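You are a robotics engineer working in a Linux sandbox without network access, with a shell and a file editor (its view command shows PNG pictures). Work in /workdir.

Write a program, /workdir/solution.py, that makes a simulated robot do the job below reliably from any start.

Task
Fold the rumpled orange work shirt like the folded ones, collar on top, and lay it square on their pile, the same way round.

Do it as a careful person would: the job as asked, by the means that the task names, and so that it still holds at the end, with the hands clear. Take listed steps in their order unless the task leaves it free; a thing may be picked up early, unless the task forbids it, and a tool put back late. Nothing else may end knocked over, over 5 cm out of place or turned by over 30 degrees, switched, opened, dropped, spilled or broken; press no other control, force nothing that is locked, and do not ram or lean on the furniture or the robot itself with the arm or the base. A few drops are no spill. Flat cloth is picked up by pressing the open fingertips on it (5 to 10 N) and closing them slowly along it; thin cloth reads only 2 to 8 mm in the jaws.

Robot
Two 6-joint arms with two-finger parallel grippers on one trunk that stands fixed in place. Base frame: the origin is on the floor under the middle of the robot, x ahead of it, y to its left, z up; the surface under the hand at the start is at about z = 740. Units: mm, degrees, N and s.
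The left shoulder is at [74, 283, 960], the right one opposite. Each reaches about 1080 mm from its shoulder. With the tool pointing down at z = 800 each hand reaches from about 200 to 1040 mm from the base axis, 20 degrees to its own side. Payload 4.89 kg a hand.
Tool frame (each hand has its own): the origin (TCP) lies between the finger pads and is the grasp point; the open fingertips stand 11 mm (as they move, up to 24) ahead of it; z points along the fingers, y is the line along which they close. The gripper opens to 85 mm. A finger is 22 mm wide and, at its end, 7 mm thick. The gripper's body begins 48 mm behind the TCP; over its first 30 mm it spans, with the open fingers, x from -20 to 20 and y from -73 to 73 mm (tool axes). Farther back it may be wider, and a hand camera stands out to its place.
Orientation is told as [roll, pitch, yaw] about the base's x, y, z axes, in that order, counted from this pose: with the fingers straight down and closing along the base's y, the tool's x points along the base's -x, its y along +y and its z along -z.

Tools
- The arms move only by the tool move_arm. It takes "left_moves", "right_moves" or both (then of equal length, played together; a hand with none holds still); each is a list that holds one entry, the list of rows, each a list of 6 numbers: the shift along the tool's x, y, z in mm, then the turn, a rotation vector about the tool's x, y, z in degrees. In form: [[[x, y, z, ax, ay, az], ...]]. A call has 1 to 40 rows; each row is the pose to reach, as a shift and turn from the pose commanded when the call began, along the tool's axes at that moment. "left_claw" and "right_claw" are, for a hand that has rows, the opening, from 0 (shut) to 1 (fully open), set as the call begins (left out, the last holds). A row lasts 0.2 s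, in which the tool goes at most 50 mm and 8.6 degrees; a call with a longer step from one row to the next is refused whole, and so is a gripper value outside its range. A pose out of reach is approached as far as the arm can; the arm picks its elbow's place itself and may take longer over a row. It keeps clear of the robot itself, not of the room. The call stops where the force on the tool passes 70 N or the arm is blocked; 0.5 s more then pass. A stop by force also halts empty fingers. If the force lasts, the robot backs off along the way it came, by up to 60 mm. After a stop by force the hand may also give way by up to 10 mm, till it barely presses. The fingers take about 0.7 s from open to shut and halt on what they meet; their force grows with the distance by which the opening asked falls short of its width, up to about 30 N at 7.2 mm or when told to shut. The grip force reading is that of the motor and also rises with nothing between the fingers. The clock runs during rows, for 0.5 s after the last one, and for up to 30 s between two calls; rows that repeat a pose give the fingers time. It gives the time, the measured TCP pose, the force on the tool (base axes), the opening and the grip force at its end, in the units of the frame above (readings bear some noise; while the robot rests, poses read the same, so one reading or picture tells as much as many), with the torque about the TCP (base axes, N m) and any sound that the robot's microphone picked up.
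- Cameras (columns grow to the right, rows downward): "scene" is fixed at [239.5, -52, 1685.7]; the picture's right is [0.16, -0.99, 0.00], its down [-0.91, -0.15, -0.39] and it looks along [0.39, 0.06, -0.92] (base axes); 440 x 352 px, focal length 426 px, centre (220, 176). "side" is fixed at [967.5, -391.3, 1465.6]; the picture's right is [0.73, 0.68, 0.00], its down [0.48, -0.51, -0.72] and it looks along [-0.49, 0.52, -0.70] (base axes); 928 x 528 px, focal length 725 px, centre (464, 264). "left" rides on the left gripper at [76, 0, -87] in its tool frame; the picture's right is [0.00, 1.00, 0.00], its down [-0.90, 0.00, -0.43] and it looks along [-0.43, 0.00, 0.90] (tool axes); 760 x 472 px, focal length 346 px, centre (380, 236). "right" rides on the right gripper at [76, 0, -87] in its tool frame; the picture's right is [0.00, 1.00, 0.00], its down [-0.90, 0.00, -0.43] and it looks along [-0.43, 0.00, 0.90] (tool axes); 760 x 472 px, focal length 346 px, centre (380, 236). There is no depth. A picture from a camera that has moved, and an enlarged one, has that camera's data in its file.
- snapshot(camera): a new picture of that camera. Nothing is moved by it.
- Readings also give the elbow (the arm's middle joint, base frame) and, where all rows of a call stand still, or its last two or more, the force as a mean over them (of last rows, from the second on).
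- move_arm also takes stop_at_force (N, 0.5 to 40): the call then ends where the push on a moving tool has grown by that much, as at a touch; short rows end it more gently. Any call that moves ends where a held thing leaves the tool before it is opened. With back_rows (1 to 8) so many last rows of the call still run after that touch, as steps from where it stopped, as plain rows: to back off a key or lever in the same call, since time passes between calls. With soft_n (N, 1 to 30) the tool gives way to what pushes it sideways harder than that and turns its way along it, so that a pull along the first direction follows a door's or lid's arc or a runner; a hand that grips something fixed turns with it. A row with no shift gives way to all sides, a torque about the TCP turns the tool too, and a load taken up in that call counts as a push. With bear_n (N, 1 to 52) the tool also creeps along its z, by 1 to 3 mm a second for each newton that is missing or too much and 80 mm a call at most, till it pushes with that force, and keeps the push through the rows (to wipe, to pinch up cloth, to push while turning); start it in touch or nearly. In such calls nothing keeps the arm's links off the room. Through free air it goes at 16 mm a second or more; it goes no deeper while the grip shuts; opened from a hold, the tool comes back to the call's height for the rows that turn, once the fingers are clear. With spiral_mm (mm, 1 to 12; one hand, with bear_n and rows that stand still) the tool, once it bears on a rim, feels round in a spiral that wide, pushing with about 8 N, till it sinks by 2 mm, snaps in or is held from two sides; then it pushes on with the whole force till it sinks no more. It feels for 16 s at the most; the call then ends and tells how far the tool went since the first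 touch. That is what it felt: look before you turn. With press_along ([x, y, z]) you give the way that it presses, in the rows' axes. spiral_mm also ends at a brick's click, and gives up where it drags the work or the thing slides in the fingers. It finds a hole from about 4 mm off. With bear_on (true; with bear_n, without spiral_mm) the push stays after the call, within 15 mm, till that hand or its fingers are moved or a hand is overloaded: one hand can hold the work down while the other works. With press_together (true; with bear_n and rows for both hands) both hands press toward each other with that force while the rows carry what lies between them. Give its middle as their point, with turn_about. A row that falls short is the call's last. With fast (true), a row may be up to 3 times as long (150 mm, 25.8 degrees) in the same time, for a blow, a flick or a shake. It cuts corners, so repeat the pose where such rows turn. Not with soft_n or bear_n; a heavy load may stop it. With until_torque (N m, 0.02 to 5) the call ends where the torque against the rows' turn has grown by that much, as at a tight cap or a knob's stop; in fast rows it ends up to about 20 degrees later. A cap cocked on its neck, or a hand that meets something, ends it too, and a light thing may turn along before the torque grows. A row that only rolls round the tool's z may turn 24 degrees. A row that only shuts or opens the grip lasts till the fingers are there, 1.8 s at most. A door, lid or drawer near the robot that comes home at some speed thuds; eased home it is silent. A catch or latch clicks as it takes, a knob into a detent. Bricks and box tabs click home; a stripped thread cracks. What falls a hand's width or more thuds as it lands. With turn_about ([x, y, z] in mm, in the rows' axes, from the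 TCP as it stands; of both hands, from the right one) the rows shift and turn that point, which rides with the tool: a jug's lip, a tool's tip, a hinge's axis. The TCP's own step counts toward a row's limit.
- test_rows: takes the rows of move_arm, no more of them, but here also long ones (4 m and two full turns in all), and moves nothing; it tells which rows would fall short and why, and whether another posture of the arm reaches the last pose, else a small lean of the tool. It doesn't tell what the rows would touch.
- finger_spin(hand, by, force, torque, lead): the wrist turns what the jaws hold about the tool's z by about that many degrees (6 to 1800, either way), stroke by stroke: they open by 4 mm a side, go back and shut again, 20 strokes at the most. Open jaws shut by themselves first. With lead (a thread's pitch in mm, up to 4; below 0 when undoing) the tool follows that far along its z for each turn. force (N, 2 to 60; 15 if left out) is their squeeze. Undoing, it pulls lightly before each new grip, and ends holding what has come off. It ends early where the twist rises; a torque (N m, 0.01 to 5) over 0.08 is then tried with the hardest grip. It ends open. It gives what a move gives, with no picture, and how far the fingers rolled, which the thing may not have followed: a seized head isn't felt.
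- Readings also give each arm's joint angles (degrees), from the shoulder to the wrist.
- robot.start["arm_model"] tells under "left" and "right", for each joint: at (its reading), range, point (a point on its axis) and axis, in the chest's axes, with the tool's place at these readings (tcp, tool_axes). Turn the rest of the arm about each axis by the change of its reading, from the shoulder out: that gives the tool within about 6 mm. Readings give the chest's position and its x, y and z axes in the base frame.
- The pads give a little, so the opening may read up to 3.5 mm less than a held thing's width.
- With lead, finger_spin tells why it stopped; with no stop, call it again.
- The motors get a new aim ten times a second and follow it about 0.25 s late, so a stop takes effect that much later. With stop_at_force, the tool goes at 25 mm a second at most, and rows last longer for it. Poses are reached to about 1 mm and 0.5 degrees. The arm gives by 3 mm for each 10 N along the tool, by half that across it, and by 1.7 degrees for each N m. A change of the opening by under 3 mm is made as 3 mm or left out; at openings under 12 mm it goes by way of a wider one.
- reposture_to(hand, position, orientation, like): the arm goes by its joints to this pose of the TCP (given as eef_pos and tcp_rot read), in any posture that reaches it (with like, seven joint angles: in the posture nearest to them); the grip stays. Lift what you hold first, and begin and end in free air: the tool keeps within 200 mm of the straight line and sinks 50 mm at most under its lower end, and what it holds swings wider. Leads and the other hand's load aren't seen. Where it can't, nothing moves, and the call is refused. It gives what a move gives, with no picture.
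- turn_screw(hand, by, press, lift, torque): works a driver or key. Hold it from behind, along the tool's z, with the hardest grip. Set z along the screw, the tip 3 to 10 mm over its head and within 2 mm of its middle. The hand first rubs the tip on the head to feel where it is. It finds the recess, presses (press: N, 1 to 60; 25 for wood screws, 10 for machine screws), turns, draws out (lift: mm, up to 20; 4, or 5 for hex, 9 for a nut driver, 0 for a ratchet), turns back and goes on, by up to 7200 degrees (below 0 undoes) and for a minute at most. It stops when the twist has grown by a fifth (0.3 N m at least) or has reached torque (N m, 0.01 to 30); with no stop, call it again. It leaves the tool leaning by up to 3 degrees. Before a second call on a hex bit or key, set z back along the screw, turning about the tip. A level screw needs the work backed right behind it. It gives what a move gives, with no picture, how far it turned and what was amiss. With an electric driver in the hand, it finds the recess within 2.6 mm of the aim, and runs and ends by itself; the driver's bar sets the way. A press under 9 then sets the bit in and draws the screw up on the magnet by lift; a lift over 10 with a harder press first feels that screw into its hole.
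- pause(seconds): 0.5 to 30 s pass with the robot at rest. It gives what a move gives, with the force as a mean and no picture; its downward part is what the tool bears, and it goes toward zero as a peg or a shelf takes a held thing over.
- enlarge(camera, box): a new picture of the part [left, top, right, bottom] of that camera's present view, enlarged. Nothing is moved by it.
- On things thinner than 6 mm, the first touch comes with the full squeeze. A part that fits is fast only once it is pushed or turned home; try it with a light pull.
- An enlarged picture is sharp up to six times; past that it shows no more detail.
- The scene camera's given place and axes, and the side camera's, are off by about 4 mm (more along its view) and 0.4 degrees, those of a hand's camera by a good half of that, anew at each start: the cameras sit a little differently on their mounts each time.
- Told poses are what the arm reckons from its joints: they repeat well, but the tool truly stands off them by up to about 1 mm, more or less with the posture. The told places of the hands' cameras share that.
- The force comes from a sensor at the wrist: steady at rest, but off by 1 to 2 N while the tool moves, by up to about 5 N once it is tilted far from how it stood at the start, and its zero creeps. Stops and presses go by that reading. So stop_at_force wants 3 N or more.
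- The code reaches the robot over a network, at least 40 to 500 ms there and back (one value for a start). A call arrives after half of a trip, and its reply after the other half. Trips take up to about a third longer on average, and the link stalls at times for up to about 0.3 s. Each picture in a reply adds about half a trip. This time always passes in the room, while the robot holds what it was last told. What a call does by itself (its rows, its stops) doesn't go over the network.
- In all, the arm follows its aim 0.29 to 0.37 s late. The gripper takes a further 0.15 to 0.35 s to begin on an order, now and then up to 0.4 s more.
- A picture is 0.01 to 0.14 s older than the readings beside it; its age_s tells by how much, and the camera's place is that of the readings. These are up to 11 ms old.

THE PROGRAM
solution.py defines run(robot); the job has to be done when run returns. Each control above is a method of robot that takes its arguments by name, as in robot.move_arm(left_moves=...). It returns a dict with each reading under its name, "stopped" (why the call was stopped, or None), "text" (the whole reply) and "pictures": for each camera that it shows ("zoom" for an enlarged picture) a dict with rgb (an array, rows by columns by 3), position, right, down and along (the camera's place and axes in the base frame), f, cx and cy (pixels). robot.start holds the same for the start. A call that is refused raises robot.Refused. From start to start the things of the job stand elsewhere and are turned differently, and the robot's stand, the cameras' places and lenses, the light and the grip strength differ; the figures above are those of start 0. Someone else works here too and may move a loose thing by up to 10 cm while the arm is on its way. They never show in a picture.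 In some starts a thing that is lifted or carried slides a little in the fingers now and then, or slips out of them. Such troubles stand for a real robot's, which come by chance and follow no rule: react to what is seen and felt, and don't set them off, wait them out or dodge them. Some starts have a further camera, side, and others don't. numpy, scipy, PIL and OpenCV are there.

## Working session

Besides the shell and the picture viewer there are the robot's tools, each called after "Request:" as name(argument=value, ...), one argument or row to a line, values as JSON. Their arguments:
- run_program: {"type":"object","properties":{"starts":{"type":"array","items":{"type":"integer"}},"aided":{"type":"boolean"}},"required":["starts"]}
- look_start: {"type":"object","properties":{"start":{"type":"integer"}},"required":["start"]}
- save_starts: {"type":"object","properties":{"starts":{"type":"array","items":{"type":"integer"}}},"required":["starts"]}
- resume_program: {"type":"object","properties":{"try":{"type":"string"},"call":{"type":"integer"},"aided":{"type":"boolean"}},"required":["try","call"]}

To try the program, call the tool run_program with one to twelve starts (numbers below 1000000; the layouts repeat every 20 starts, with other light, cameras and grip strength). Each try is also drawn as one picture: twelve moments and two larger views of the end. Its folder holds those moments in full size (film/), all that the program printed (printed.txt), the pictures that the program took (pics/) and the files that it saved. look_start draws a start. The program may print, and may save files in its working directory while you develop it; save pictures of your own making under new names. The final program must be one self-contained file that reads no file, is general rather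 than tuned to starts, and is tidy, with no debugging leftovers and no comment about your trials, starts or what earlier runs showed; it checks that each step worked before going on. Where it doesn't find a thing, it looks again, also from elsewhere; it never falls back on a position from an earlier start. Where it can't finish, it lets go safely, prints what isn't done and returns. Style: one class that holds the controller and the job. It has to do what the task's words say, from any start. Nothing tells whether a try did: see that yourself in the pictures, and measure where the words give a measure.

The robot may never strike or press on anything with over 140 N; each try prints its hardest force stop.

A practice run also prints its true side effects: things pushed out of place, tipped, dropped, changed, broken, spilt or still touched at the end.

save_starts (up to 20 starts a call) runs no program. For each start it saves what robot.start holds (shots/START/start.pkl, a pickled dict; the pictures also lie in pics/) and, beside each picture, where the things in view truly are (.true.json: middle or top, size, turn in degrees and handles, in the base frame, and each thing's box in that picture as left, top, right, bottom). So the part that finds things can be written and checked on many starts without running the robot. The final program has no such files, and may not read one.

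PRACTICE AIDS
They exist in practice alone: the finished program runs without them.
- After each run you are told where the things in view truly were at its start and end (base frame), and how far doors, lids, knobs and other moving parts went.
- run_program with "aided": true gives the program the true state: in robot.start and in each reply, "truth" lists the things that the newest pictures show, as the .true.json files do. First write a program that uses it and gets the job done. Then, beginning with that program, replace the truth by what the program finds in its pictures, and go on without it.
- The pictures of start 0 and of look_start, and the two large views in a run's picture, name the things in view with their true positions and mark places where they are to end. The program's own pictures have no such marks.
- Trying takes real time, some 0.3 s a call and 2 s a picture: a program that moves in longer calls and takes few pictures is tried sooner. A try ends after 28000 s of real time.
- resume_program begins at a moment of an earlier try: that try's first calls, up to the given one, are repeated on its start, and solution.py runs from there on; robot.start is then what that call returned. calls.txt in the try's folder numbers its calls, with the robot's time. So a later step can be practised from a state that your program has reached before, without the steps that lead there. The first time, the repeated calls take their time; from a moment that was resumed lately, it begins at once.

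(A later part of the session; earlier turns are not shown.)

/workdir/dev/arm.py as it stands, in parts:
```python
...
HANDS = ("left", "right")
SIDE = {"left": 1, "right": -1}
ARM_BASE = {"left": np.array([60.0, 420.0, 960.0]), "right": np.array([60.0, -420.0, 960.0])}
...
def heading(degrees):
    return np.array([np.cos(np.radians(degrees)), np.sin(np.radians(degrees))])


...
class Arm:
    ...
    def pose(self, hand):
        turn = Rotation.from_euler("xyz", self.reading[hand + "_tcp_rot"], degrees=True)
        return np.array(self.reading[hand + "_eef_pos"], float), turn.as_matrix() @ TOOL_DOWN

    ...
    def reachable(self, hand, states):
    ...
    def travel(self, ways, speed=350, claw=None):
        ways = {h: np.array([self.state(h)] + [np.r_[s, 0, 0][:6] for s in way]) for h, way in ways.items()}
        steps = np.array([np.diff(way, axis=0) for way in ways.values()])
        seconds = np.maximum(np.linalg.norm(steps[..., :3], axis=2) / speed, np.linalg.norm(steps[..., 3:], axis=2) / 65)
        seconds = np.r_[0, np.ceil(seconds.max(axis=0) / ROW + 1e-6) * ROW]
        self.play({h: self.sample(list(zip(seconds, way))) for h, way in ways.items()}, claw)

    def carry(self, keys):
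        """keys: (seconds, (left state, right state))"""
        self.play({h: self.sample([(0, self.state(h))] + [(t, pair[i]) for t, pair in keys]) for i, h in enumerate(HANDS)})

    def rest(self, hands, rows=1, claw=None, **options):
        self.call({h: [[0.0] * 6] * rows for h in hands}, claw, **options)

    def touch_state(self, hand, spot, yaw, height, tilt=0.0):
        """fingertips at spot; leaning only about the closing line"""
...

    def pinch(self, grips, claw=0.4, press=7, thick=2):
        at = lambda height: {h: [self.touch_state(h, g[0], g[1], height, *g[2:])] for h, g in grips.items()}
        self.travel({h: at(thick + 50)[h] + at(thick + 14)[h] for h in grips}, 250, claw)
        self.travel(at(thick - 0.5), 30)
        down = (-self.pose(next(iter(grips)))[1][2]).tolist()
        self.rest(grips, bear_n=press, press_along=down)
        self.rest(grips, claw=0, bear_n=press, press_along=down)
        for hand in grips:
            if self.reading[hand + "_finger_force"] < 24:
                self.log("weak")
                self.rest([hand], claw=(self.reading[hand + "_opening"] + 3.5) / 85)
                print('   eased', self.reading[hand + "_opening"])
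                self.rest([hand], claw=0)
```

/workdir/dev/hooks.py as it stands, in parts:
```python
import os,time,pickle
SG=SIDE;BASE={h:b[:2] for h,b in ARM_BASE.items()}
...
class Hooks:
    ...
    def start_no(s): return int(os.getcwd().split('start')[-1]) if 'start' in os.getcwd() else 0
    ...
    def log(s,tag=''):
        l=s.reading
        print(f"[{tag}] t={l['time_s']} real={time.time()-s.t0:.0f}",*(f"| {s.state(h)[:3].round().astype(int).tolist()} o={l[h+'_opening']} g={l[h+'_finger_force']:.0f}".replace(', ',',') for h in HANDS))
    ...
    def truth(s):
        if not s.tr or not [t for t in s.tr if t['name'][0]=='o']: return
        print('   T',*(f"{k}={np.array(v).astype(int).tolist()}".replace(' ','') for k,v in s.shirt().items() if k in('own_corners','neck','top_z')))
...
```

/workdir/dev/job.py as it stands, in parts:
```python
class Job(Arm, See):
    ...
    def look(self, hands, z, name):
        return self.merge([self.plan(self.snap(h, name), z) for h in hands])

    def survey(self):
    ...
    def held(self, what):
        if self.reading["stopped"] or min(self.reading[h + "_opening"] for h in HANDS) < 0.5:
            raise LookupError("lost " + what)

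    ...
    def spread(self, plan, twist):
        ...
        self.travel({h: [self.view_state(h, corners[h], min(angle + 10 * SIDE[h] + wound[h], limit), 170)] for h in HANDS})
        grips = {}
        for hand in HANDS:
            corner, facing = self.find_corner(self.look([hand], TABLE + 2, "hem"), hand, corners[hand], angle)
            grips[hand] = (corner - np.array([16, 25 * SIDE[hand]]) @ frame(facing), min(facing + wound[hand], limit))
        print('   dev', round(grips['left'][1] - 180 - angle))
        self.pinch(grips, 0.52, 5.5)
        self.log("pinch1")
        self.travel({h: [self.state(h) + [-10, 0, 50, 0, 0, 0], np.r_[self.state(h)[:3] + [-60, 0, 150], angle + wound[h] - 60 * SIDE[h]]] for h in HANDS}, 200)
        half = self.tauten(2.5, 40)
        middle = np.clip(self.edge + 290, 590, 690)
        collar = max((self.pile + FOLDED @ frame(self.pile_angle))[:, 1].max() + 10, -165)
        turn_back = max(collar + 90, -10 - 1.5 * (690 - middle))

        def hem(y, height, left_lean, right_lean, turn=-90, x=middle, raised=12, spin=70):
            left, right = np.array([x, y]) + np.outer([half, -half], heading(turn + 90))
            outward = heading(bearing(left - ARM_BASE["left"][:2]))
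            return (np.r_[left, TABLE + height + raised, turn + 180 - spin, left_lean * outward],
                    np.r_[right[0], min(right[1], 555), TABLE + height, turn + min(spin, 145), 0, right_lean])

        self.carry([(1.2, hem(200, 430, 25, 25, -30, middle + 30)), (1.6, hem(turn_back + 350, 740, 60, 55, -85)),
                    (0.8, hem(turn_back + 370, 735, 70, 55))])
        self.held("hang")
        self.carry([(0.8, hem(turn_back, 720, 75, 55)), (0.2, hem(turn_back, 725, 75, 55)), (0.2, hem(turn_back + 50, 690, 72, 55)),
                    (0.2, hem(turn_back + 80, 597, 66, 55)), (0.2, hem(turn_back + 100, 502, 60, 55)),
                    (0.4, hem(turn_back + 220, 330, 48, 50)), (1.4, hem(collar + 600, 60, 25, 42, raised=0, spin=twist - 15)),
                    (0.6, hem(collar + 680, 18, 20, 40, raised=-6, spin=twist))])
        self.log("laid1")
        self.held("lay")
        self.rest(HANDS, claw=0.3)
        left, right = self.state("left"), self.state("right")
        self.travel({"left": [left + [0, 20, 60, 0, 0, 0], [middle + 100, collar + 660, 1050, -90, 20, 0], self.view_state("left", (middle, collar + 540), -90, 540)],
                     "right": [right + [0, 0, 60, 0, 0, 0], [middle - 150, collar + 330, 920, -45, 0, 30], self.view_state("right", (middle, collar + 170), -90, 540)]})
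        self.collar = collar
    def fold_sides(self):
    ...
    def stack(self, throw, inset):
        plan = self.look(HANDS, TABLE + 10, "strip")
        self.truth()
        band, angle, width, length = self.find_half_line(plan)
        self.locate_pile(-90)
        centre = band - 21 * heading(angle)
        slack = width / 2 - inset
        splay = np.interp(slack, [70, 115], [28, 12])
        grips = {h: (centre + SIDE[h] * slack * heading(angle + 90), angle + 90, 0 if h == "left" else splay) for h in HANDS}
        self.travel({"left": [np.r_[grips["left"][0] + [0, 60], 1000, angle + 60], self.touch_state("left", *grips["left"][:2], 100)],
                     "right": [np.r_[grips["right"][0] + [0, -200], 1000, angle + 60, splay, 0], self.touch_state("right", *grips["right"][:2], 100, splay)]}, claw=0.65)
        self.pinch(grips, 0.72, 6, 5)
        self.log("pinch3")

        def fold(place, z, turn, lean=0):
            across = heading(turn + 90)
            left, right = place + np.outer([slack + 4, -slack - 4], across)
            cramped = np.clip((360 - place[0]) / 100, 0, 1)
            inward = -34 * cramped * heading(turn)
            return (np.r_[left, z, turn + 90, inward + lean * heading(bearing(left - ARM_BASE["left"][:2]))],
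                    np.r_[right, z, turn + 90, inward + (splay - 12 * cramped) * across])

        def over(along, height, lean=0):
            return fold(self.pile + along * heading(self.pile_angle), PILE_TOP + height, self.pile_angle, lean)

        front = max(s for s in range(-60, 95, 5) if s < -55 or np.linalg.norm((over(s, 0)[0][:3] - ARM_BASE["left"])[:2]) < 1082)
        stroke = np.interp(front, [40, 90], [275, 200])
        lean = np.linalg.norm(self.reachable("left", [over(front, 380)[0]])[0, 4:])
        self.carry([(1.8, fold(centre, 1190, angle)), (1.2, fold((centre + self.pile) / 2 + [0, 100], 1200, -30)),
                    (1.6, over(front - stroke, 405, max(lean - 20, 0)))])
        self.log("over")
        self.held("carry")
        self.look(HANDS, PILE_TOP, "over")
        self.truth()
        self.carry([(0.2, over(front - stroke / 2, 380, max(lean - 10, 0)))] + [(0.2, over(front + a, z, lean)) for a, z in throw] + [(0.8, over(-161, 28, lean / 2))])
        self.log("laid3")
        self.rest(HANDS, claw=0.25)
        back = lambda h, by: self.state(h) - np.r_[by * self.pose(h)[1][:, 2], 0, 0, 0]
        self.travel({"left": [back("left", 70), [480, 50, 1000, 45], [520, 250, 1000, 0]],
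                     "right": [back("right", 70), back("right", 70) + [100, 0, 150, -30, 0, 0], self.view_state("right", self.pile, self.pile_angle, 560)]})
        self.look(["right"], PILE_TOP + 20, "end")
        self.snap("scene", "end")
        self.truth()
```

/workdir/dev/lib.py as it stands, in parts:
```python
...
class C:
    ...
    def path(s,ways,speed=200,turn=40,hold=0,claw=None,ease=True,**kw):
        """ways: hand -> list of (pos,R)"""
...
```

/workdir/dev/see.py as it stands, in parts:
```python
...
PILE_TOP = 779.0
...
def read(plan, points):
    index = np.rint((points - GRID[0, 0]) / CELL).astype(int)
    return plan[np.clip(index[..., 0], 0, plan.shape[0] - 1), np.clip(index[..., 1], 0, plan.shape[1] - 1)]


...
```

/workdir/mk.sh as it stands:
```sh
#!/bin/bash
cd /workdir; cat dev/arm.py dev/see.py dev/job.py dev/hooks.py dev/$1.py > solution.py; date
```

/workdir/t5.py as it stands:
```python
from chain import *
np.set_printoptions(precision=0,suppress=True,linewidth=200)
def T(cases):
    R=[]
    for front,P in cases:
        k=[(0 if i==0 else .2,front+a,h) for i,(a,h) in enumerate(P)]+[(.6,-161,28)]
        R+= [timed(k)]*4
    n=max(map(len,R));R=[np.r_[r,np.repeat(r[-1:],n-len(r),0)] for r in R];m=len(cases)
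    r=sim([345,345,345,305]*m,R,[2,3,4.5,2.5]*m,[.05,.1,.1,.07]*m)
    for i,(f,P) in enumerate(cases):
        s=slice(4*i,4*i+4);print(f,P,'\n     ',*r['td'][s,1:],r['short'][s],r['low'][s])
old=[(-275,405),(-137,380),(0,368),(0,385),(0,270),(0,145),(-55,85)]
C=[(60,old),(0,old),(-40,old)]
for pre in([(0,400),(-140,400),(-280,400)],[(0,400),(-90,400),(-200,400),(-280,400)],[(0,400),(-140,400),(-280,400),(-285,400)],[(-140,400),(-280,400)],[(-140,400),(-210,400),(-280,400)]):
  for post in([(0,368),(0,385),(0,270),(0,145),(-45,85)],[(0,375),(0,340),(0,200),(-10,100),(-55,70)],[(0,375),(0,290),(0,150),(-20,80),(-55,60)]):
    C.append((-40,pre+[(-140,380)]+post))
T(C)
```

View /workdir/m.png

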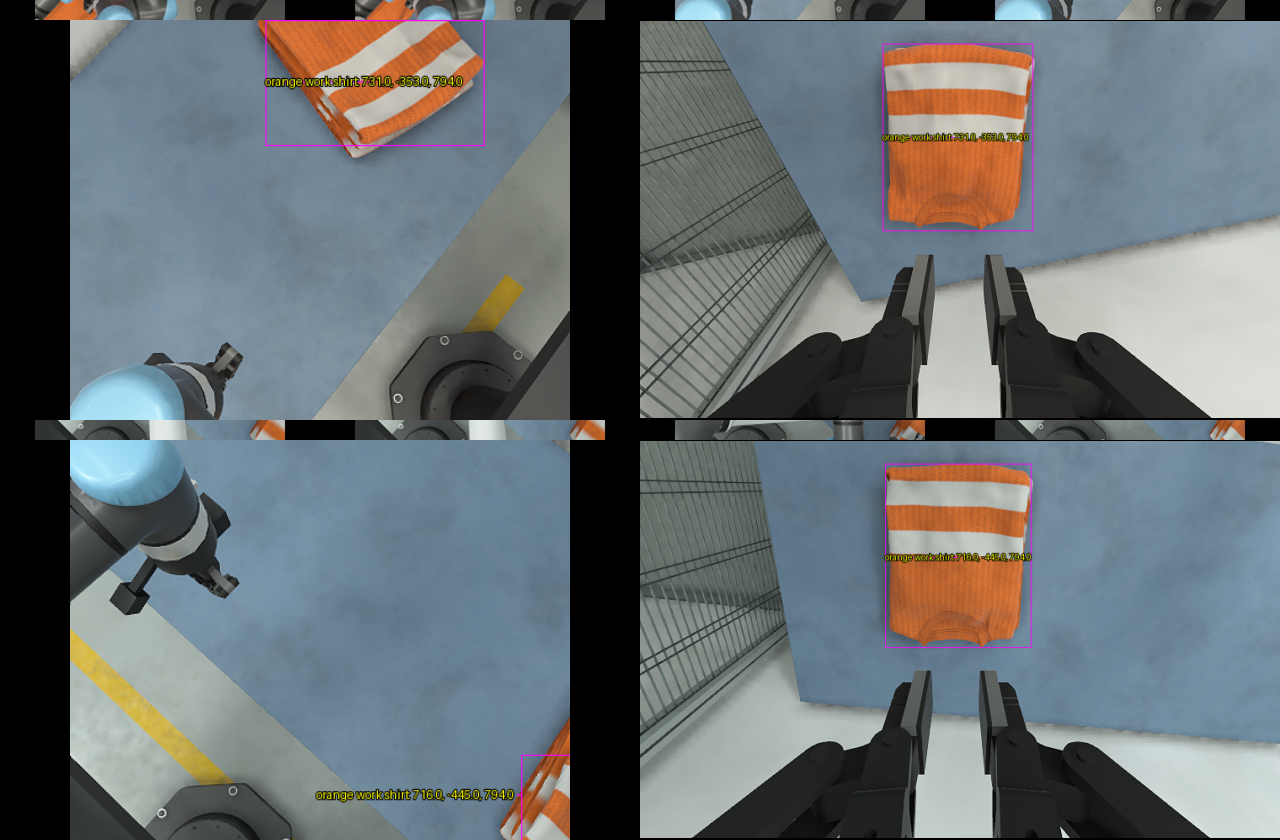

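```bash
cd /workdir && python3 - <<'E'
def sub(f,a,b):
    s=open(f).read();assert a in s,a;open(f,'w').write(s.replace(a,b))
s=open('dev/arm.py').read();i=s.index('    def pinch(')
open('dev/arm.py','w').write(s[:i]+'''    def pinch(self, grips, claw=0.4, press=7, thick=2, least=2.7):
        for attempt in range(3):
            at = lambda height: {h: [self.touch_state(h, g[0], g[1], height, *g[2:])] for h, g in grips.items()}
            self.travel({h: at(thick + 50)[h] + at(thick + 14)[h] for h in grips}, 250, claw + 0.08 * attempt)
            self.travel(at(thick - 0.5), 30)
            down = (-self.pose(next(iter(grips)))[1][2]).tolist()
            self.rest(grips, bear_n=press, press_along=down)
            self.rest(grips, claw=0, bear_n=press, press_along=down)
            for hand in grips:
                if self.reading[hand + "_finger_force"] < 10:
                    self.log("weak")
                    self.rest([hand], claw=(self.reading[hand + "_opening"] + 3.5) / 85)
                    self.rest([hand], claw=0)
            grips = {h: g for h, g in grips.items() if self.reading[h + "_opening"] < least}
            if not grips or attempt == 2:
                return
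            self.log("thin")
            self.rest(grips, claw=claw)
''')
sub('dev/job.py','self.pinch(grips, 0.72, 6, 5)','self.pinch(grips, 0.72, 6, 5, 4.2)')
sub('dev/job.py','''        slack = width / 2 - inset
        splay = np.interp(slack, [70, 115], [28, 12])''','''        aside = {h: SIDE[h] * (width / 2 - inset[h]) for h in HANDS}
        splay = 22''')
sub('dev/job.py','SIDE[h] * slack * heading(angle + 90)','aside[h] * heading(angle + 90)')
sub('dev/job.py','[slack + 4, -slack - 4]','[aside["left"] + 8, aside["right"] - 2]')
s=open('dev/job.py').read();i=s.index('        front = max(');j=s.index('        self.log("laid3")')
open('dev/job.py','w').write(s[:i]+'''        front = max(s for s in range(-60, 52, 2) if s < -58 or np.linalg.norm((over(s, 0)[0][:3] - ARM_BASE["left"])[:2]) < 1088)
        lean = np.linalg.norm(self.reachable("left", [over(front, 380)[0]])[0, 4:])
        print('   front', front, 'lean', round(lean))
        self.carry([(1.8, fold(centre, 1190, angle)), (1.2, fold((centre + self.pile) / 2 + [0, 100], 1200, -30)),
                    (1.6, over(front + throw[0][0], throw[0][1], lean))])
        self.rest(HANDS, 8)
        self.log("over")
        self.held("carry")
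        self.look(["right"], PILE_TOP, "over")
        self.truth()
        self.carry([(0.2, over(front + a, z, lean)) for a, z in throw[1:]] + [(0.2, over(front - 85, 65, 0.9 * lean)), (0.8, over(-159, 28, lean / 2))])
'''+s[j:])
sub('dev/hooks.py','import os,time,pickle','import os,time,pickle,builtins\ndef print(*a):\n    with open("log.txt","a") as f: builtins.print(*a,file=f)\n    if a[0]=="FAIL": builtins.print(*a)')
E
cat > dev/g1.py <<'E'
TH=[[(-100,435),(-17,420),(-150,410),(-197,355),(-130,375),(-6,310),(-17,442),(-3,304),(-3,164),(-42,118)],
    [(-100,420),(-10,410),(-145,400),(-205,375),(-132,375),(-3,335),(-12,425),(-3,290),(-3,155),(-42,105)]]
class X(Hooks,Job):
  def job(c):
    n=c.start_no()
    c.spread(c.survey(),[55,100][n%2]);c.fold_sides()
    c.stack(TH[n//20%2],{'left':34,'right':56})
def run(robot):
    np.set_printoptions(suppress=True,precision=1)
    try: X(robot).job()
    except LookupError as e: print('FAIL',e)
E
sed -i 's/raised=12, spin=70/raised=12, spin=min(twist, 60)/; s/wound\[h\] - 60 \* SIDE/wound[h] - 50 * SIDE/; s/spin=twist - 15/spin=twist/' dev/job.py
./mk.sh g1; python3 dry.py "list(range(20))"; python3 - <<'E'
import sys;sys.path.insert(0,'/workdir')
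exec(open('/workdir/t5.py').read().split('old=')[0]);exec(open('/workdir/dev/g1.py').read().split('class')[0])
T([(0,t+[(-85,65)]) for t in TH])
E
```

```text
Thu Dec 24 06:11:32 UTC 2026
0 pinch1   CLEAR (49, 'upper', 'cam') row 6/7 D 528 465 q5 90 low 162 own 254 q6 119.0 165.0
0 pinch1   CLEAR (48, 'upper', 'cam') row 0/3 D 515 465 q5 90 low 162 own 267 q6 58.0 108.0
0 pinch1   CLEAR (46, 'upper', 'cam') row 0/3 D 520 464 q5 90 low 162 own 266 q6 58.0 109.0
0 pinch1   CLEAR (45, 'upper', 'cam') row 0/3 D 525 464 q5 90 low 162 own 266 q6 58.0 109.0
0 pinch1   CLEAR (44, 'upper', 'cam') row 0/3 D 529 463 q5 90 low 162 own 266 q6 58.0 110.0
0 pinch3   CLEAR (46, 'cam', 'tool') row 11/23 D 795 793 q5 68 low 162 own 292 q6 132.0 118.0
1 pinch1   CLEAR (49, 'upper', 'cam') row 6/7 D 528 465 q5 90 low 162 own 254 q6 119.0 165.0
1 pinch1   CLEAR (48, 'upper', 'cam') row 0/3 D 515 465 q5 90 low 162 own 267 q6 58.0 108.0
1 pinch1   CLEAR (46, 'upper', 'cam') row 0/3 D 520 464 q5 90 low 162 own 266 q6 58.0 109.0
1 pinch1   CLEAR (45, 'upper', 'cam') row 0/3 D 525 464 q5 90 low 162 own 266 q6 58.0 109.0
1 pinch1   CLEAR (44, 'upper', 'cam') row 0/3 D 529 463 q5 90 low 162 own 266 q6 58.0 110.0
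1 pinch3   CLEAR (46, 'cam', 'tool') row 11/23 D 793 792 q5 69 low 162 own 292 q6 133.0 120.0
2 pinch1   CLEAR (49, 'upper', 'cam') row 6/7 D 528 465 q5 90 low 162 own 254 q6 119.0 165.0
2 pinch1   CLEAR (48, 'upper', 'cam') row 0/3 D 515 465 q5 90 low 162 own 267 q6 58.0 108.0
2 pinch1   CLEAR (46, 'upper', 'cam') row 0/3 D 520 464 q5 90 low 162 own 266 q6 58.0 109.0
2 pinch1   CLEAR (45, 'upper', 'cam') row 0/3 D 525 464 q5 90 low 162 own 266 q6 58.0 109.0
2 pinch1   CLEAR (44, 'upper', 'cam') row 0/3 D 529 463 q5 90 low 162 own 266 q6 58.0 110.0
2 pinch3   CLEAR (46, 'cam', 'tool') row 11/23 D 794 793 q5 68 low 162 own 292 q6 114.0 97.0
3 pinch1   CLEAR (49, 'upper', 'cam') row 6/7 D 528 465 q5 90 low 162 own 254 q6 119.0 165.0
3 pinch1   CLEAR (48, 'upper', 'cam') row 0/3 D 515 465 q5 90 low 162 own 267 q6 58.0 108.0
3 pinch1   CLEAR (46, 'upper', 'cam') row 0/3 D 520 464 q5 90 low 162 own 266 q6 58.0 109.0
3 pinch1   CLEAR (45, 'upper', 'cam') row 0/3 D 525 464 q5 90 low 162 own 266 q6 58.0 109.0
3 pinch1   CLEAR (44, 'upper', 'cam') row 0/3 D 529 463 q5 90 low 162 own 266 q6 58.0 110.0
3 pinch3   CLEAR (36, 'cam', 'tool') row 11/23 D 794 793 q5 68 low 162 own 292 q6 127.0 112.0
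3 over   CLEAR (138, 'cam', 'tool') row 13/14 D 815 795 q5 68 low 86 own 264 q6 131.0 116.0
4 pinch1   CLEAR (49, 'upper', 'cam') row 6/7 D 528 465 q5 90 low 162 own 254 q6 119.0 165.0
4 pinch1   CLEAR (48, 'upper', 'cam') row 0/3 D 515 465 q5 90 low 162 own 267 q6 58.0 108.0
4 pinch1   CLEAR (46, 'upper', 'cam') row 0/3 D 520 464 q5 90 low 162 own 266 q6 58.0 109.0
4 pinch1   CLEAR (45, 'upper', 'cam') row 0/3 D 525 464 q5 90 low 162 own 266 q6 58.0 109.0
4 pinch1   CLEAR (44, 'upper', 'cam') row 0/3 D 529 463 q5 90 low 162 own 266 q6 58.0 110.0
4 pinch3   CLEAR (38, 'cam', 'tool') row 11/23 D 794 793 q5 69 low 162 own 292 q6 142.0 127.0
5 pinch1   CLEAR (49, 'upper', 'cam') row 6/7 D 528 465 q5 90 low 162 own 254 q6 119.0 165.0
5 pinch1   CLEAR (48, 'upper', 'cam') row 0/3 D 515 465 q5 90 low 162 own 267 q6 58.0 108.0
5 pinch1   CLEAR (46, 'upper', 'cam') row 0/3 D 520 464 q5 90 low 162 own 266 q6 58.0 109.0
5 pinch1   CLEAR (45, 'upper', 'cam') row 0/3 D 525 464 q5 90 low 162 own 266 q6 58.0 109.0
5 pinch1   CLEAR (44, 'upper', 'cam') row 0/3 D 529 463 q5 90 low 162 own 266 q6 58.0 110.0
5 pinch3   CLEAR (49, 'cam', 'tool') row 11/23 D 770 774 q5 69 low 162 own 290 q6 135.0 130.0
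6 pinch1   CLEAR (49, 'upper', 'cam') row 6/7 D 528 465 q5 90 low 162 own 254 q6 119.0 165.0
6 pinch1   CLEAR (48, 'upper', 'cam') row 0/3 D 515 465 q5 90 low 162 own 267 q6 58.0 108.0
6 pinch1   CLEAR (46, 'upper', 'cam') row 0/3 D 520 464 q5 90 low 162 own 266 q6 58.0 109.0
6 pinch1   CLEAR (45, 'upper', 'cam') row 0/3 D 525 464 q5 90 low 162 own 266 q6 58.0 109.0
6 pinch1   CLEAR (44, 'upper', 'cam') row 0/3 D 529 463 q5 90 low 162 own 266 q6 58.0 110.0
6 pinch3   CLEAR (49, 'cam', 'tool') row 11/23 D 773 785 q5 69 low 162 own 292 q6 139.0 127.0
7 pinch1   CLEAR (49, 'upper', 'cam') row 6/7 D 528 465 q5 90 low 162 own 254 q6 119.0 165.0
7 pinch1   CLEAR (48, 'upper', 'cam') row 0/3 D 515 465 q5 90 low 162 own 267 q6 58.0 108.0
7 pinch1   CLEAR (46, 'upper', 'cam') row 0/3 D 520 464 q5 90 low 162 own 266 q6 58.0 109.0
7 pinch1   CLEAR (45, 'upper', 'cam') row 0/3 D 525 464 q5 90 low 162 own 266 q6 58.0 109.0
7 pinch1   CLEAR (44, 'upper', 'cam') row 0/3 D 529 463 q5 90 low 162 own 266 q6 58.0 110.0
7 pinch3   CLEAR (45, 'cam', 'tool') row 11/23 D 794 795 q5 69 low 162 own 292 q6 155.0 140.0
7 over   CLEAR (142, 'tool', 'upper') row 2/14 D 813 790 q5 71 low 86 own 284 q6 160.0 148.0
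8 pinch1   CLEAR (49, 'upper', 'cam') row 6/7 D 528 465 q5 90 low 162 own 254 q6 119.0 165.0
8 pinch1   CLEAR (48, 'upper', 'cam') row 0/3 D 515 465 q5 90 low 162 own 267 q6 58.0 108.0
8 pinch1   CLEAR (46, 'upper', 'cam') row 0/3 D 520 464 q5 90 low 162 own 266 q6 58.0 109.0
8 pinch1   CLEAR (45, 'upper', 'cam') row 0/3 D 525 464 q5 90 low 162 own 266 q6 58.0 109.0
8 pinch1   CLEAR (44, 'upper', 'cam') row 0/3 D 529 463 q5 90 low 162 own 266 q6 58.0 110.0
8 pinch3   CLEAR (49, 'cam', 'tool') row 11/23 D 784 784 q5 70 low 162 own 292 q6 152.0 137.0
9 pinch1   CLEAR (49, 'upper', 'cam') row 6/7 D 528 465 q5 90 low 162 own 254 q6 119.0 165.0
9 pinch1   CLEAR (48, 'upper', 'cam') row 0/3 D 515 465 q5 90 low 162 own 267 q6 58.0 108.0
9 pinch1   CLEAR (46, 'upper', 'cam') row 0/3 D 520 464 q5 90 low 162 own 266 q6 58.0 109.0
9 pinch1   CLEAR (45, 'upper', 'cam') row 0/3 D 525 464 q5 90 low 162 own 266 q6 58.0 109.0
9 pinch1   CLEAR (44, 'upper', 'cam') row 0/3 D 529 463 q5 90 low 162 own 266 q6 58.0 110.0
9 pinch3   CLEAR (49, 'cam', 'tool') row 11/23 D 785 774 q5 69 low 162 own 263 q6 149.0 151.0
10 pinch1   CLEAR (49, 'upper', 'cam') row 6/7 D 528 465 q5 90 low 162 own 254 q6 119.0 165.0
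10 pinch1   CLEAR (48, 'upper', 'cam') row 0/3 D 515 465 q5 90 low 162 own 267 q6 58.0 108.0
10 pinch1   CLEAR (46, 'upper', 'cam') row 0/3 D 520 464 q5 90 low 162 own 266 q6 58.0 109.0
10 pinch1   CLEAR (45, 'upper', 'cam') row 0/3 D 525 464 q5 90 low 162 own 266 q6 58.0 109.0
10 pinch1   CLEAR (44, 'upper', 'cam') row 0/3 D 529 463 q5 90 low 162 own 266 q6 58.0 110.0
10 pinch3   CLEAR (43, 'cam', 'tool') row 11/23 D 795 792 q5 69 low 162 own 292 q6 147.0 133.0
10 over   CLEAR (143, 'fing', 'fing') row 13/14 D 819 790 q5 70 low 86 own 285 q6 152.0 140.0
11 pinch1   CLEAR (49, 'upper', 'cam') row 6/7 D 528 465 q5 90 low 162 own 254 q6 119.0 165.0
11 pinch1   CLEAR (48, 'upper', 'cam') row 0/3 D 515 465 q5 90 low 162 own 267 q6 58.0 108.0
11 pinch1   CLEAR (46, 'upper', 'cam') row 0/3 D 520 464 q5 90 low 162 own 266 q6 58.0 109.0
11 pinch1   CLEAR (45, 'upper', 'cam') row 0/3 D 525 464 q5 90 low 162 own 266 q6 58.0 109.0
11 pinch1   CLEAR (44, 'upper', 'cam') row 0/3 D 529 463 q5 90 low 162 own 266 q6 58.0 110.0
11 pinch3   CLEAR (37, 'fore', 'tool') row 6/23 D 771 793 q5 69 low 162 own 291 q6 132.0 111.0
12 pinch1   CLEAR (49, 'upper', 'cam') row 6/7 D 528 465 q5 90 low 162 own 254 q6 119.0 165.0
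12 pinch1   CLEAR (48, 'upper', 'cam') row 0/3 D 515 465 q5 90 low 162 own 267 q6 58.0 108.0
12 pinch1   CLEAR (46, 'upper', 'cam') row 0/3 D 520 464 q5 90 low 162 own 266 q6 58.0 109.0
12 pinch1   CLEAR (45, 'upper', 'cam') row 0/3 D 525 464 q5 90 low 162 own 266 q6 58.0 109.0
12 pinch1   CLEAR (44, 'upper', 'cam') row 0/3 D 529 463 q5 90 low 162 own 266 q6 58.0 110.0
12 pinch3   CLEAR (49, 'cam', 'tool') row 11/23 D 789 784 q5 70 low 162 own 292 q6 157.0 144.0
13 pinch1   CLEAR (49, 'upper', 'cam') row 6/7 D 528 465 q5 90 low 162 own 254 q6 119.0 165.0
13 pinch1   CLEAR (48, 'upper', 'cam') row 0/3 D 515 465 q5 90 low 162 own 267 q6 58.0 108.0
13 pinch1   CLEAR (46, 'upper', 'cam') row 0/3 D 520 464 q5 90 low 162 own 266 q6 58.0 109.0
13 pinch1   CLEAR (45, 'upper', 'cam') row 0/3 D 525 464 q5 90 low 162 own 266 q6 58.0 109.0
13 pinch1   CLEAR (44, 'upper', 'cam') row 0/3 D 529 463 q5 90 low 162 own 266 q6 58.0 110.0
13 pinch3   CLEAR (49, 'cam', 'tool') row 11/23 D 793 795 q5 69 low 162 own 292 q6 134.0 122.0
14 pinch1   CLEAR (49, 'upper', 'cam') row 6/7 D 528 465 q5 90 low 162 own 254 q6 119.0 165.0
14 pinch1   CLEAR (48, 'upper', 'cam') row 0/3 D 515 465 q5 90 low 162 own 267 q6 58.0 108.0
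14 pinch1   CLEAR (46, 'upper', 'cam') row 0/3 D 520 464 q5 90 low 162 own 266 q6 58.0 109.0
14 pinch1   CLEAR (45, 'upper', 'cam') row 0/3 D 525 464 q5 90 low 162 own 266 q6 58.0 109.0
14 pinch1   CLEAR (44, 'upper', 'cam') row 0/3 D 529 463 q5 90 low 162 own 266 q6 58.0 110.0
14 pinch3   CLEAR (49, 'cam', 'tool') row 11/23 D 782 784 q5 69 low 162 own 292 q6 141.0 125.0
15 pinch1   CLEAR (49, 'upper', 'cam') row 6/7 D 528 465 q5 90 low 162 own 254 q6 119.0 165.0
15 pinch1   CLEAR (48, 'upper', 'cam') row 0/3 D 515 465 q5 90 low 162 own 267 q6 58.0 108.0
15 pinch1   CLEAR (46, 'upper', 'cam') row 0/3 D 520 464 q5 90 low 162 own 266 q6 58.0 109.0
15 pinch1   CLEAR (45, 'upper', 'cam') row 0/3 D 525 464 q5 90 low 162 own 266 q6 58.0 109.0
15 pinch1   CLEAR (44, 'upper', 'cam') row 0/3 D 529 463 q5 90 low 162 own 266 q6 58.0 110.0
15 pinch3   CLEAR (49, 'cam', 'tool') row 11/23 D 776 774 q5 69 low 162 own 290 q6 147.0 136.0
16 pinch1   CLEAR (49, 'upper', 'cam') row 6/7 D 528 465 q5 90 low 162 own 254 q6 119.0 165.0
16 pinch1   CLEAR (48, 'upper', 'cam') row 0/3 D 515 465 q5 90 low 162 own 267 q6 58.0 108.0
16 pinch1   CLEAR (46, 'upper', 'cam') row 0/3 D 520 464 q5 90 low 162 own 266 q6 58.0 109.0
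16 pinch1   CLEAR (45, 'upper', 'cam') row 0/3 D 525 464 q5 90 low 162 own 266 q6 58.0 109.0
16 pinch1   CLEAR (44, 'upper', 'cam') row 0/3 D 529 463 q5 90 low 162 own 266 q6 58.0 110.0
16 pinch3   CLEAR (49, 'cam', 'tool') row 11/23 D 794 793 q5 68 low 162 own 292 q6 131.0 121.0
17 pinch1   CLEAR (49, 'upper', 'cam') row 6/7 D 528 465 q5 90 low 162 own 254 q6 119.0 165.0
17 pinch1   CLEAR (48, 'upper', 'cam') row 0/3 D 515 465 q5 90 low 162 own 267 q6 58.0 108.0
17 pinch1   CLEAR (46, 'upper', 'cam') row 0/3 D 520 464 q5 90 low 162 own 266 q6 58.0 109.0
17 pinch1   CLEAR (45, 'upper', 'cam') row 0/3 D 525 464 q5 90 low 162 own 266 q6 58.0 109.0
17 pinch1   CLEAR (44, 'upper', 'cam') row 0/3 D 529 463 q5 90 low 162 own 266 q6 58.0 110.0
17 pinch3   CLEAR (46, 'cam', 'tool') row 11/23 D 794 793 q5 69 low 162 own 292 q6 141.0 126.0
18 pinch1   CLEAR (49, 'upper', 'cam') row 6/7 D 528 465 q5 90 low 162 own 254 q6 119.0 165.0
18 pinch1   CLEAR (48, 'upper', 'cam') row 0/3 D 515 465 q5 90 low 162 own 267 q6 58.0 108.0
18 pinch1   CLEAR (46, 'upper', 'cam') row 0/3 D 520 464 q5 90 low 162 own 266 q6 58.0 109.0
18 pinch1   CLEAR (45, 'upper', 'cam') row 0/3 D 525 464 q5 90 low 162 own 266 q6 58.0 109.0
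18 pinch1   CLEAR (44, 'upper', 'cam') row 0/3 D 529 463 q5 90 low 162 own 266 q6 58.0 110.0
18 pinch3   CLEAR (47, 'fore', 'tool') row 7/23 D 788 791 q5 69 low 162 own 288 q6 144.0 124.0
19 pinch1   CLEAR (49, 'upper', 'cam') row 6/7 D 528 465 q5 90 low 162 own 254 q6 119.0 165.0
19 pinch1   CLEAR (48, 'upper', 'cam') row 0/3 D 515 465 q5 90 low 162 own 267 q6 58.0 108.0
19 pinch1   CLEAR (46, 'upper', 'cam') row 0/3 D 520 464 q5 90 low 162 own 266 q6 58.0 109.0
19 pinch1   CLEAR (45, 'upper', 'cam') row 0/3 D 525 464 q5 90 low 162 own 266 q6 58.0 109.0
19 pinch1   CLEAR (44, 'upper', 'cam') row 0/3 D 529 463 q5 90 low 162 own 266 q6 58.0 110.0
19 pinch3   CLEAR (38, 'cam', 'tool') row 11/23 D 794 792 q5 68 low 162 own 292 q6 129.0 117.0
19 over   CLEAR (139, 'cam', 'tool') row 13/14 D 816 774 q5 70 low 86 own 232 q6 133.0 123.0
0 [(-100, 435), (-17, 420), (-150, 410), (-197, 355), (-130, 375), (-6, 310), (-17, 442), (-3, 304), (-3, 164), (-42, 118), (-85, 65)] 
      [ 257.   68. -563.] [ 204.   49. -325.] [169.  50. -95.] [ 211.   66. -670.] [ 3.  3. 16.  4.] [51. 47.  0. 87.]
0 [(-100, 420), (-10, 410), (-145, 400), (-205, 375), (-132, 375), (-3, 335), (-12, 425), (-3, 290), (-3, 155), (-42, 105), (-85, 65)] 
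      [ 247.   58. -500.] [ 196.   53. -176.] [154.  51. 119.] [ 201.   58. -583.] [ 3.  3. 37.  4.] [53. 50.  0. 94.]
```

```bash
cd /workdir && sed -i 's/< 1088)/< 1083)/' dev/job.py && python3 - <<'E'
s=open('dry.py').read()
i=s.index("                if h=='left' and a.get('left_claw')");j=s.index("        s.r['time_s']=")
s=s[:i]+s[j:]
s=s.replace("S.print=lambda *a:builtins.print(cur[0],cur[1],*a) if 'CLEAR' in a[0] or 'FAIL' in a[0] else None","""W={};X.loud=True
def pr(*a):
    if 'FAIL' in a[0]: builtins.print(cur,*a)
    if 'CLEAR' in a[0]:
        w=W.setdefault(cur[1],{})
        for k,v in dict(clear=a[1],D=-max(a[3:5]),q5=a[6],low=a[8],own=a[10],q6=-int(max(a[12:14]))).items(): w[k]=min(w.get(k,(v,cur[0])),(v,cur[0]))
S.print=pr""")
s+="for k,w in W.items(): print(k,w)\n"
open('dry.py','w').write(s)
E
./mk.sh g1; python3 dry.py "list(range(20))"
```

```text
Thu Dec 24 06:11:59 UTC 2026
 {'clear': ((263, 'tool', 'tool'), 11), 'D': (-795, 3), 'q5': (88, 2), 'low': (162, 0), 'own': (270, 9), 'q6': (-170, 0)}
pinch1 {'clear': ((61, 'fore', 'fing'), 11), 'D': (-807, 3), 'q5': (35, 0), 'low': (117, 18), 'own': (249, 5), 'q6': (-170, 0)}
laid1 {'clear': ((49, 'upper', 'w2'), 18), 'D': (-782, 11), 'q5': (65, 0), 'low': (162, 0), 'own': (281, 5), 'q6': (-122, 11)}
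pinch2 {'clear': ((280, 'upper', 'cam'), 11), 'D': (-795, 1), 'q5': (81, 19), 'low': (162, 0), 'own': (151, 5), 'q6': (-148, 18)}
laid2 {'clear': ((59, 'cam', 'tool'), 0), 'D': (-782, 19), 'q5': (73, 5), 'low': (162, 0), 'own': (277, 9), 'q6': (-124, 11)}
pinch3 {'clear': ((36, 'cam', 'tool'), 3), 'D': (-795, 0), 'q5': (68, 0), 'low': (162, 0), 'own': (263, 9), 'q6': (-157, 12)}
over {'clear': ((66, 'w2', 'upper'), 9), 'D': (-814, 10), 'q5': (55, 9), 'low': (86, 0), 'own': (120, 5), 'q6': (-163, 12)}
laid3 {'clear': ((76, 'tool', 'upper'), 9), 'D': (-772, 10), 'q5': (57, 9), 'low': (162, 0), 'own': (142, 5), 'q6': (-163, 12)}
```

Request:
run_program(
  starts=[3,7,10,19,9,2,23,27,30,39,25,24],
  aided=true,
)

```text
start 3: the program ran to its end; ended at 115 s after 55 calls; force stops 0; side effects: none; picture: runs/016_start3/film.png
truly, at the start (base frame, mm): orange work shirt middle [665.0, 62.0, 759.0], its own corners (two of the hem, then the upper outer ends) [[965.0, 296.0, 742.0], [884.0, -188.0, 742.0], [593.0, -83.0, 741.0], [486.0, 249.0, 741.0]], the middle of its top edge [512.0, -74.0, 747.0], 52% lying open; folded work shirt middle [774.0, -449.0, 769.0], turned -98.0 degrees
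truly, at the end (base frame, mm): orange work shirt middle [756.0, -443.0, 795.0], its own corners (two of the hem, then the upper outer ends) [[860.0, -341.0, 781.0], [829.0, -542.0, 794.0], [846.0, -476.0, 780.0], [883.0, -420.0, 782.0]], the middle of its top edge [953.0, -475.0, 781.0], 30% lying open

start 7: the program ran to its end; ended at 126 s after 61 calls; force stops 0; side effects: none; picture: runs/016_start7/film.png
truly, at the start (base frame, mm): orange work shirt middle [607.0, -21.0, 759.0], its own corners (two of the hem, then the upper outer ends) [[895.0, 228.0, 742.0], [838.0, -260.0, 742.0], [542.0, -169.0, 741.0], [419.0, 157.0, 741.0]], the middle of its top edge [460.0, -164.0, 747.0], 52% lying open; folded work shirt middle [702.0, -536.0, 769.0], turned -78.0 degrees; folded work shirt middle [704.0, -526.0, 749.0], turned -81.0 degrees
truly, at the end (base frame, mm): orange work shirt middle [664.0, -548.0, 799.0], its own corners (two of the hem, then the upper outer ends) [[680.0, -428.0, 793.0], [789.0, -613.0, 785.0], [749.0, -544.0, 782.0], [759.0, -492.0, 785.0]], the middle of its top edge [854.0, -518.0, 781.0], 28% lying open

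start 10: the program ran to its end; ended at 140 s after 63 calls; force stops 0; side effects: none; picture: runs/016_start10/film.png
truly, at the start (base frame, mm): orange work shirt middle [636.0, -46.0, 759.0], its own corners (two of the hem, then the upper outer ends) [[938.0, 186.0, 742.0], [853.0, -297.0, 742.0], [564.0, -190.0, 741.0], [458.0, 142.0, 741.0]], the middle of its top edge [482.0, -180.0, 747.0], 52% lying open; folded work shirt middle [751.0, -522.0, 769.0], turned -85.0 degrees; folded work shirt middle [754.0, -513.0, 749.0], turned -88.0 degrees
truly, at the end (base frame, mm): orange work shirt middle [730.0, -526.0, 796.0], its own corners (two of the hem, then the upper outer ends) [[802.0, -395.0, 792.0], [835.0, -618.0, 789.0], [822.0, -531.0, 783.0], [844.0, -506.0, 790.0]], the middle of its top edge [906.0, -518.0, 781.0], 27% lying open

start 19: the program ran to its end; ended at 119 s after 60 calls; force stops 0; side effects: none; picture: runs/016_start19/film.png
truly, at the start (base frame, mm): orange work shirt middle [671.0, -4.0, 759.0], its own corners (two of the hem, then the upper outer ends) [[960.0, 243.0, 742.0], [901.0, -244.0, 742.0], [606.0, -152.0, 741.0], [483.0, 175.0, 741.0]], the middle of its top edge [524.0, -146.0, 747.0], 52% lying open; folded work shirt middle [693.0, -502.0, 769.0], turned -101.0 degrees; folded work shirt middle [697.0, -498.0, 749.0], turned -103.0 degrees
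truly, at the end (base frame, mm): orange work shirt middle [682.0, -505.0, 793.0], its own corners (two of the hem, then the upper outer ends) [[802.0, -435.0, 792.0], [771.0, -601.0, 792.0], [774.0, -583.0, 793.0], [808.0, -522.0, 802.0]], the middle of its top edge [865.0, -558.0, 788.0], 29% lying open

start 9: the program ran to its end; ended at 129 s after 59 calls; force stops 0; side effects: none; picture: runs/016_start9/film.png
truly, at the start (base frame, mm): orange work shirt middle [469.0, 8.0, 759.0], its own corners (two of the hem, then the upper outer ends) [[781.0, 226.0, 742.0], [674.0, -253.0, 742.0], [389.0, -133.0, 741.0], [300.0, 204.0, 741.0]], the middle of its top edge [308.0, -119.0, 747.0], 52% lying open; folded work shirt middle [417.0, -513.0, 769.0], turned -92.0 degrees; folded work shirt middle [423.0, -512.0, 749.0], turned -94.0 degrees
truly, at the end (base frame, mm): orange work shirt middle [395.0, -504.0, 791.0], its own corners (two of the hem, then the upper outer ends) [[500.0, -374.0, 793.0], [508.0, -612.0, 788.0], [504.0, -525.0, 784.0], [518.0, -455.0, 781.0]], the middle of its top edge [590.0, -516.0, 781.0], 31% lying open

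start 2: the program ran to its end; ended at 120 s after 56 calls; force stops 0; side effects: none; picture: runs/016_start2/film.png
truly, at the start (base frame, mm): orange work shirt middle [598.0, 104.0, 759.0], its own corners (two of the hem, then the upper outer ends) [[903.0, 332.0, 742.0], [812.0, -150.0, 742.0], [524.0, -40.0, 741.0], [423.0, 294.0, 741.0]], the middle of its top edge [442.0, -29.0, 747.0], 52% lying open; folded work shirt middle [750.0, -348.0, 769.0], turned -104.0 degrees; folded work shirt middle [753.0, -340.0, 749.0], turned -107.0 degrees
truly, at the end (base frame, mm): orange work shirt middle [735.0, -345.0, 793.0], its own corners (two of the hem, then the upper outer ends) [[879.0, -249.0, 793.0], [802.0, -498.0, 785.0], [842.0, -395.0, 785.0], [836.0, -387.0, 795.0]], the middle of its top edge [917.0, -392.0, 781.0], 30% lying open

start 23: the program ran to its end; ended at 109 s after 53 calls; force stops 0; side effects: none; picture: runs/016_start23/film.png
truly, at the start (base frame, mm): orange work shirt middle [665.0, 62.0, 759.0], its own corners (two of the hem, then the upper outer ends) [[965.0, 296.0, 742.0], [884.0, -188.0, 742.0], [593.0, -83.0, 741.0], [486.0, 249.0, 741.0]], the middle of its top edge [512.0, -74.0, 747.0], 52% lying open; folded work shirt middle [774.0, -449.0, 769.0], turned -98.0 degrees; folded work shirt middle [778.0, -448.0, 749.0], turned -101.0 degrees
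truly, at the end (base frame, mm): orange work shirt middle [753.0, -450.0, 795.0], its own corners (two of the hem, then the upper outer ends) [[887.0, -352.0, 790.0], [825.0, -545.0, 792.0], [850.0, -484.0, 781.0], [863.0, -466.0, 794.0]], the middle of its top edge [935.0, -468.0, 781.0], 29% lying open

start 27: the program ran to its end; ended at 138 s after 60 calls; force stops 0; side effects: none; picture: runs/016_start27/film.png
truly, at the start (base frame, mm): orange work shirt middle [607.0, -21.0, 759.0], its own corners (two of the hem, then the upper outer ends) [[895.0, 227.0, 742.0], [837.0, -260.0, 742.0], [542.0, -169.0, 741.0], [419.0, 157.0, 741.0]], the middle of its top edge [460.0, -164.0, 747.0], 52% lying open
truly, at the end (base frame, mm): orange work shirt middle [688.0, -538.0, 793.0], its own corners (two of the hem, then the upper outer ends) [[783.0, -430.0, 789.0], [820.0, -619.0, 790.0], [787.0, -517.0, 784.0], [805.0, -543.0, 790.0]], the middle of its top edge [864.0, -499.0, 781.0], 29% lying open

start 30: the program ran to its end; ended at 129 s after 64 calls; force stops 0; side effects: none; picture: runs/016_start30/film.png
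truly, at the start (base frame, mm): orange work shirt middle [636.0, -45.0, 759.0], its own corners (two of the hem, then the upper outer ends) [[938.0, 186.0, 742.0], [853.0, -297.0, 742.0], [564.0, -190.0, 741.0], [458.0, 143.0, 741.0]], the middle of its top edge [482.0, -180.0, 747.0], 52% lying open; folded work shirt middle [751.0, -521.0, 769.0], turned -85.0 degrees; folded work shirt middle [754.0, -513.0, 749.0], turned -88.0 degrees
truly, at the end (base frame, mm): orange work shirt middle [735.0, -521.0, 792.0], its own corners (two of the hem, then the upper outer ends) [[823.0, -415.0, 790.0], [854.0, -589.0, 787.0], [837.0, -510.0, 783.0], [856.0, -523.0, 789.0]], the middle of its top edge [919.0, -516.0, 781.0], 29% lying open

start 39: the program ran to its end; ended at 76 s after 38 calls; force stops 0; side effects: work shirt is still touched; picture: runs/016_start39/film.png
truly, at the start (base frame, mm): orange work shirt middle [671.0, -3.0, 759.0], its own corners (two of the hem, then the upper outer ends) [[960.0, 244.0, 742.0], [901.0, -243.0, 742.0], [606.0, -152.0, 741.0], [483.0, 175.0, 741.0]], the middle of its top edge [524.0, -146.0, 747.0], 52% lying open; folded work shirt middle [693.0, -502.0, 769.0], turned -101.0 degrees; folded work shirt middle [697.0, -498.0, 749.0], turned -103.0 degrees
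truly, at the end (base frame, mm): orange work shirt middle [924.0, -50.0, 925.0], its own corners (two of the hem, then the upper outer ends) [[1023.0, 148.0, 746.0], [913.0, 201.0, 754.0], [870.0, -301.0, 806.0], [933.0, -168.0, 1056.0]], the middle of its top edge [970.0, -161.0, 1134.0], 16% lying open
FAIL lost tauten

start 25: the program ran to its end; ended at 122 s after 55 calls; force stops 0; side effects: none; picture: runs/016_start25/film.png
truly, at the start (base frame, mm): orange work shirt middle [525.0, 53.0, 759.0], its own corners (two of the hem, then the upper outer ends) [[815.0, 299.0, 742.0], [754.0, -188.0, 742.0], [459.0, -95.0, 741.0], [338.0, 232.0, 741.0]], the middle of its top edge [377.0, -90.0, 747.0], 52% lying open; folded work shirt middle [491.0, -420.0, 769.0], turned -97.0 degrees; folded work shirt middle [496.0, -421.0, 749.0], turned -99.0 degrees
truly, at the end (base frame, mm): orange work shirt middle [472.0, -420.0, 792.0], its own corners (two of the hem, then the upper outer ends) [[580.0, -320.0, 798.0], [559.0, -535.0, 790.0], [576.0, -461.0, 784.0], [578.0, -430.0, 799.0]], the middle of its top edge [665.0, -438.0, 781.0], 29% lying open

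start 24: the program ran to its end; ended at 120 s after 61 calls; force stops 0; side effects: none; picture: runs/016_start24/film.png
truly, at the start (base frame, mm): orange work shirt middle [682.0, 51.0, 759.0], its own corners (two of the hem, then the upper outer ends) [[970.0, 299.0, 742.0], [912.0, -188.0, 742.0], [617.0, -97.0, 741.0], [494.0, 229.0, 741.0]], the middle of its top edge [535.0, -92.0, 747.0], 52% lying open; folded work shirt middle [737.0, -434.0, 769.0], turned -83.0 degrees; folded work shirt middle [740.0, -422.0, 749.0], turned -85.0 degrees
truly, at the end (base frame, mm): orange work shirt middle [721.0, -434.0, 794.0], its own corners (two of the hem, then the upper outer ends) [[810.0, -312.0, 783.0], [808.0, -522.0, 803.0], [816.0, -442.0, 783.0], [839.0, -384.0, 794.0]], the middle of its top edge [913.0, -412.0, 781.0], 29% lying open
```

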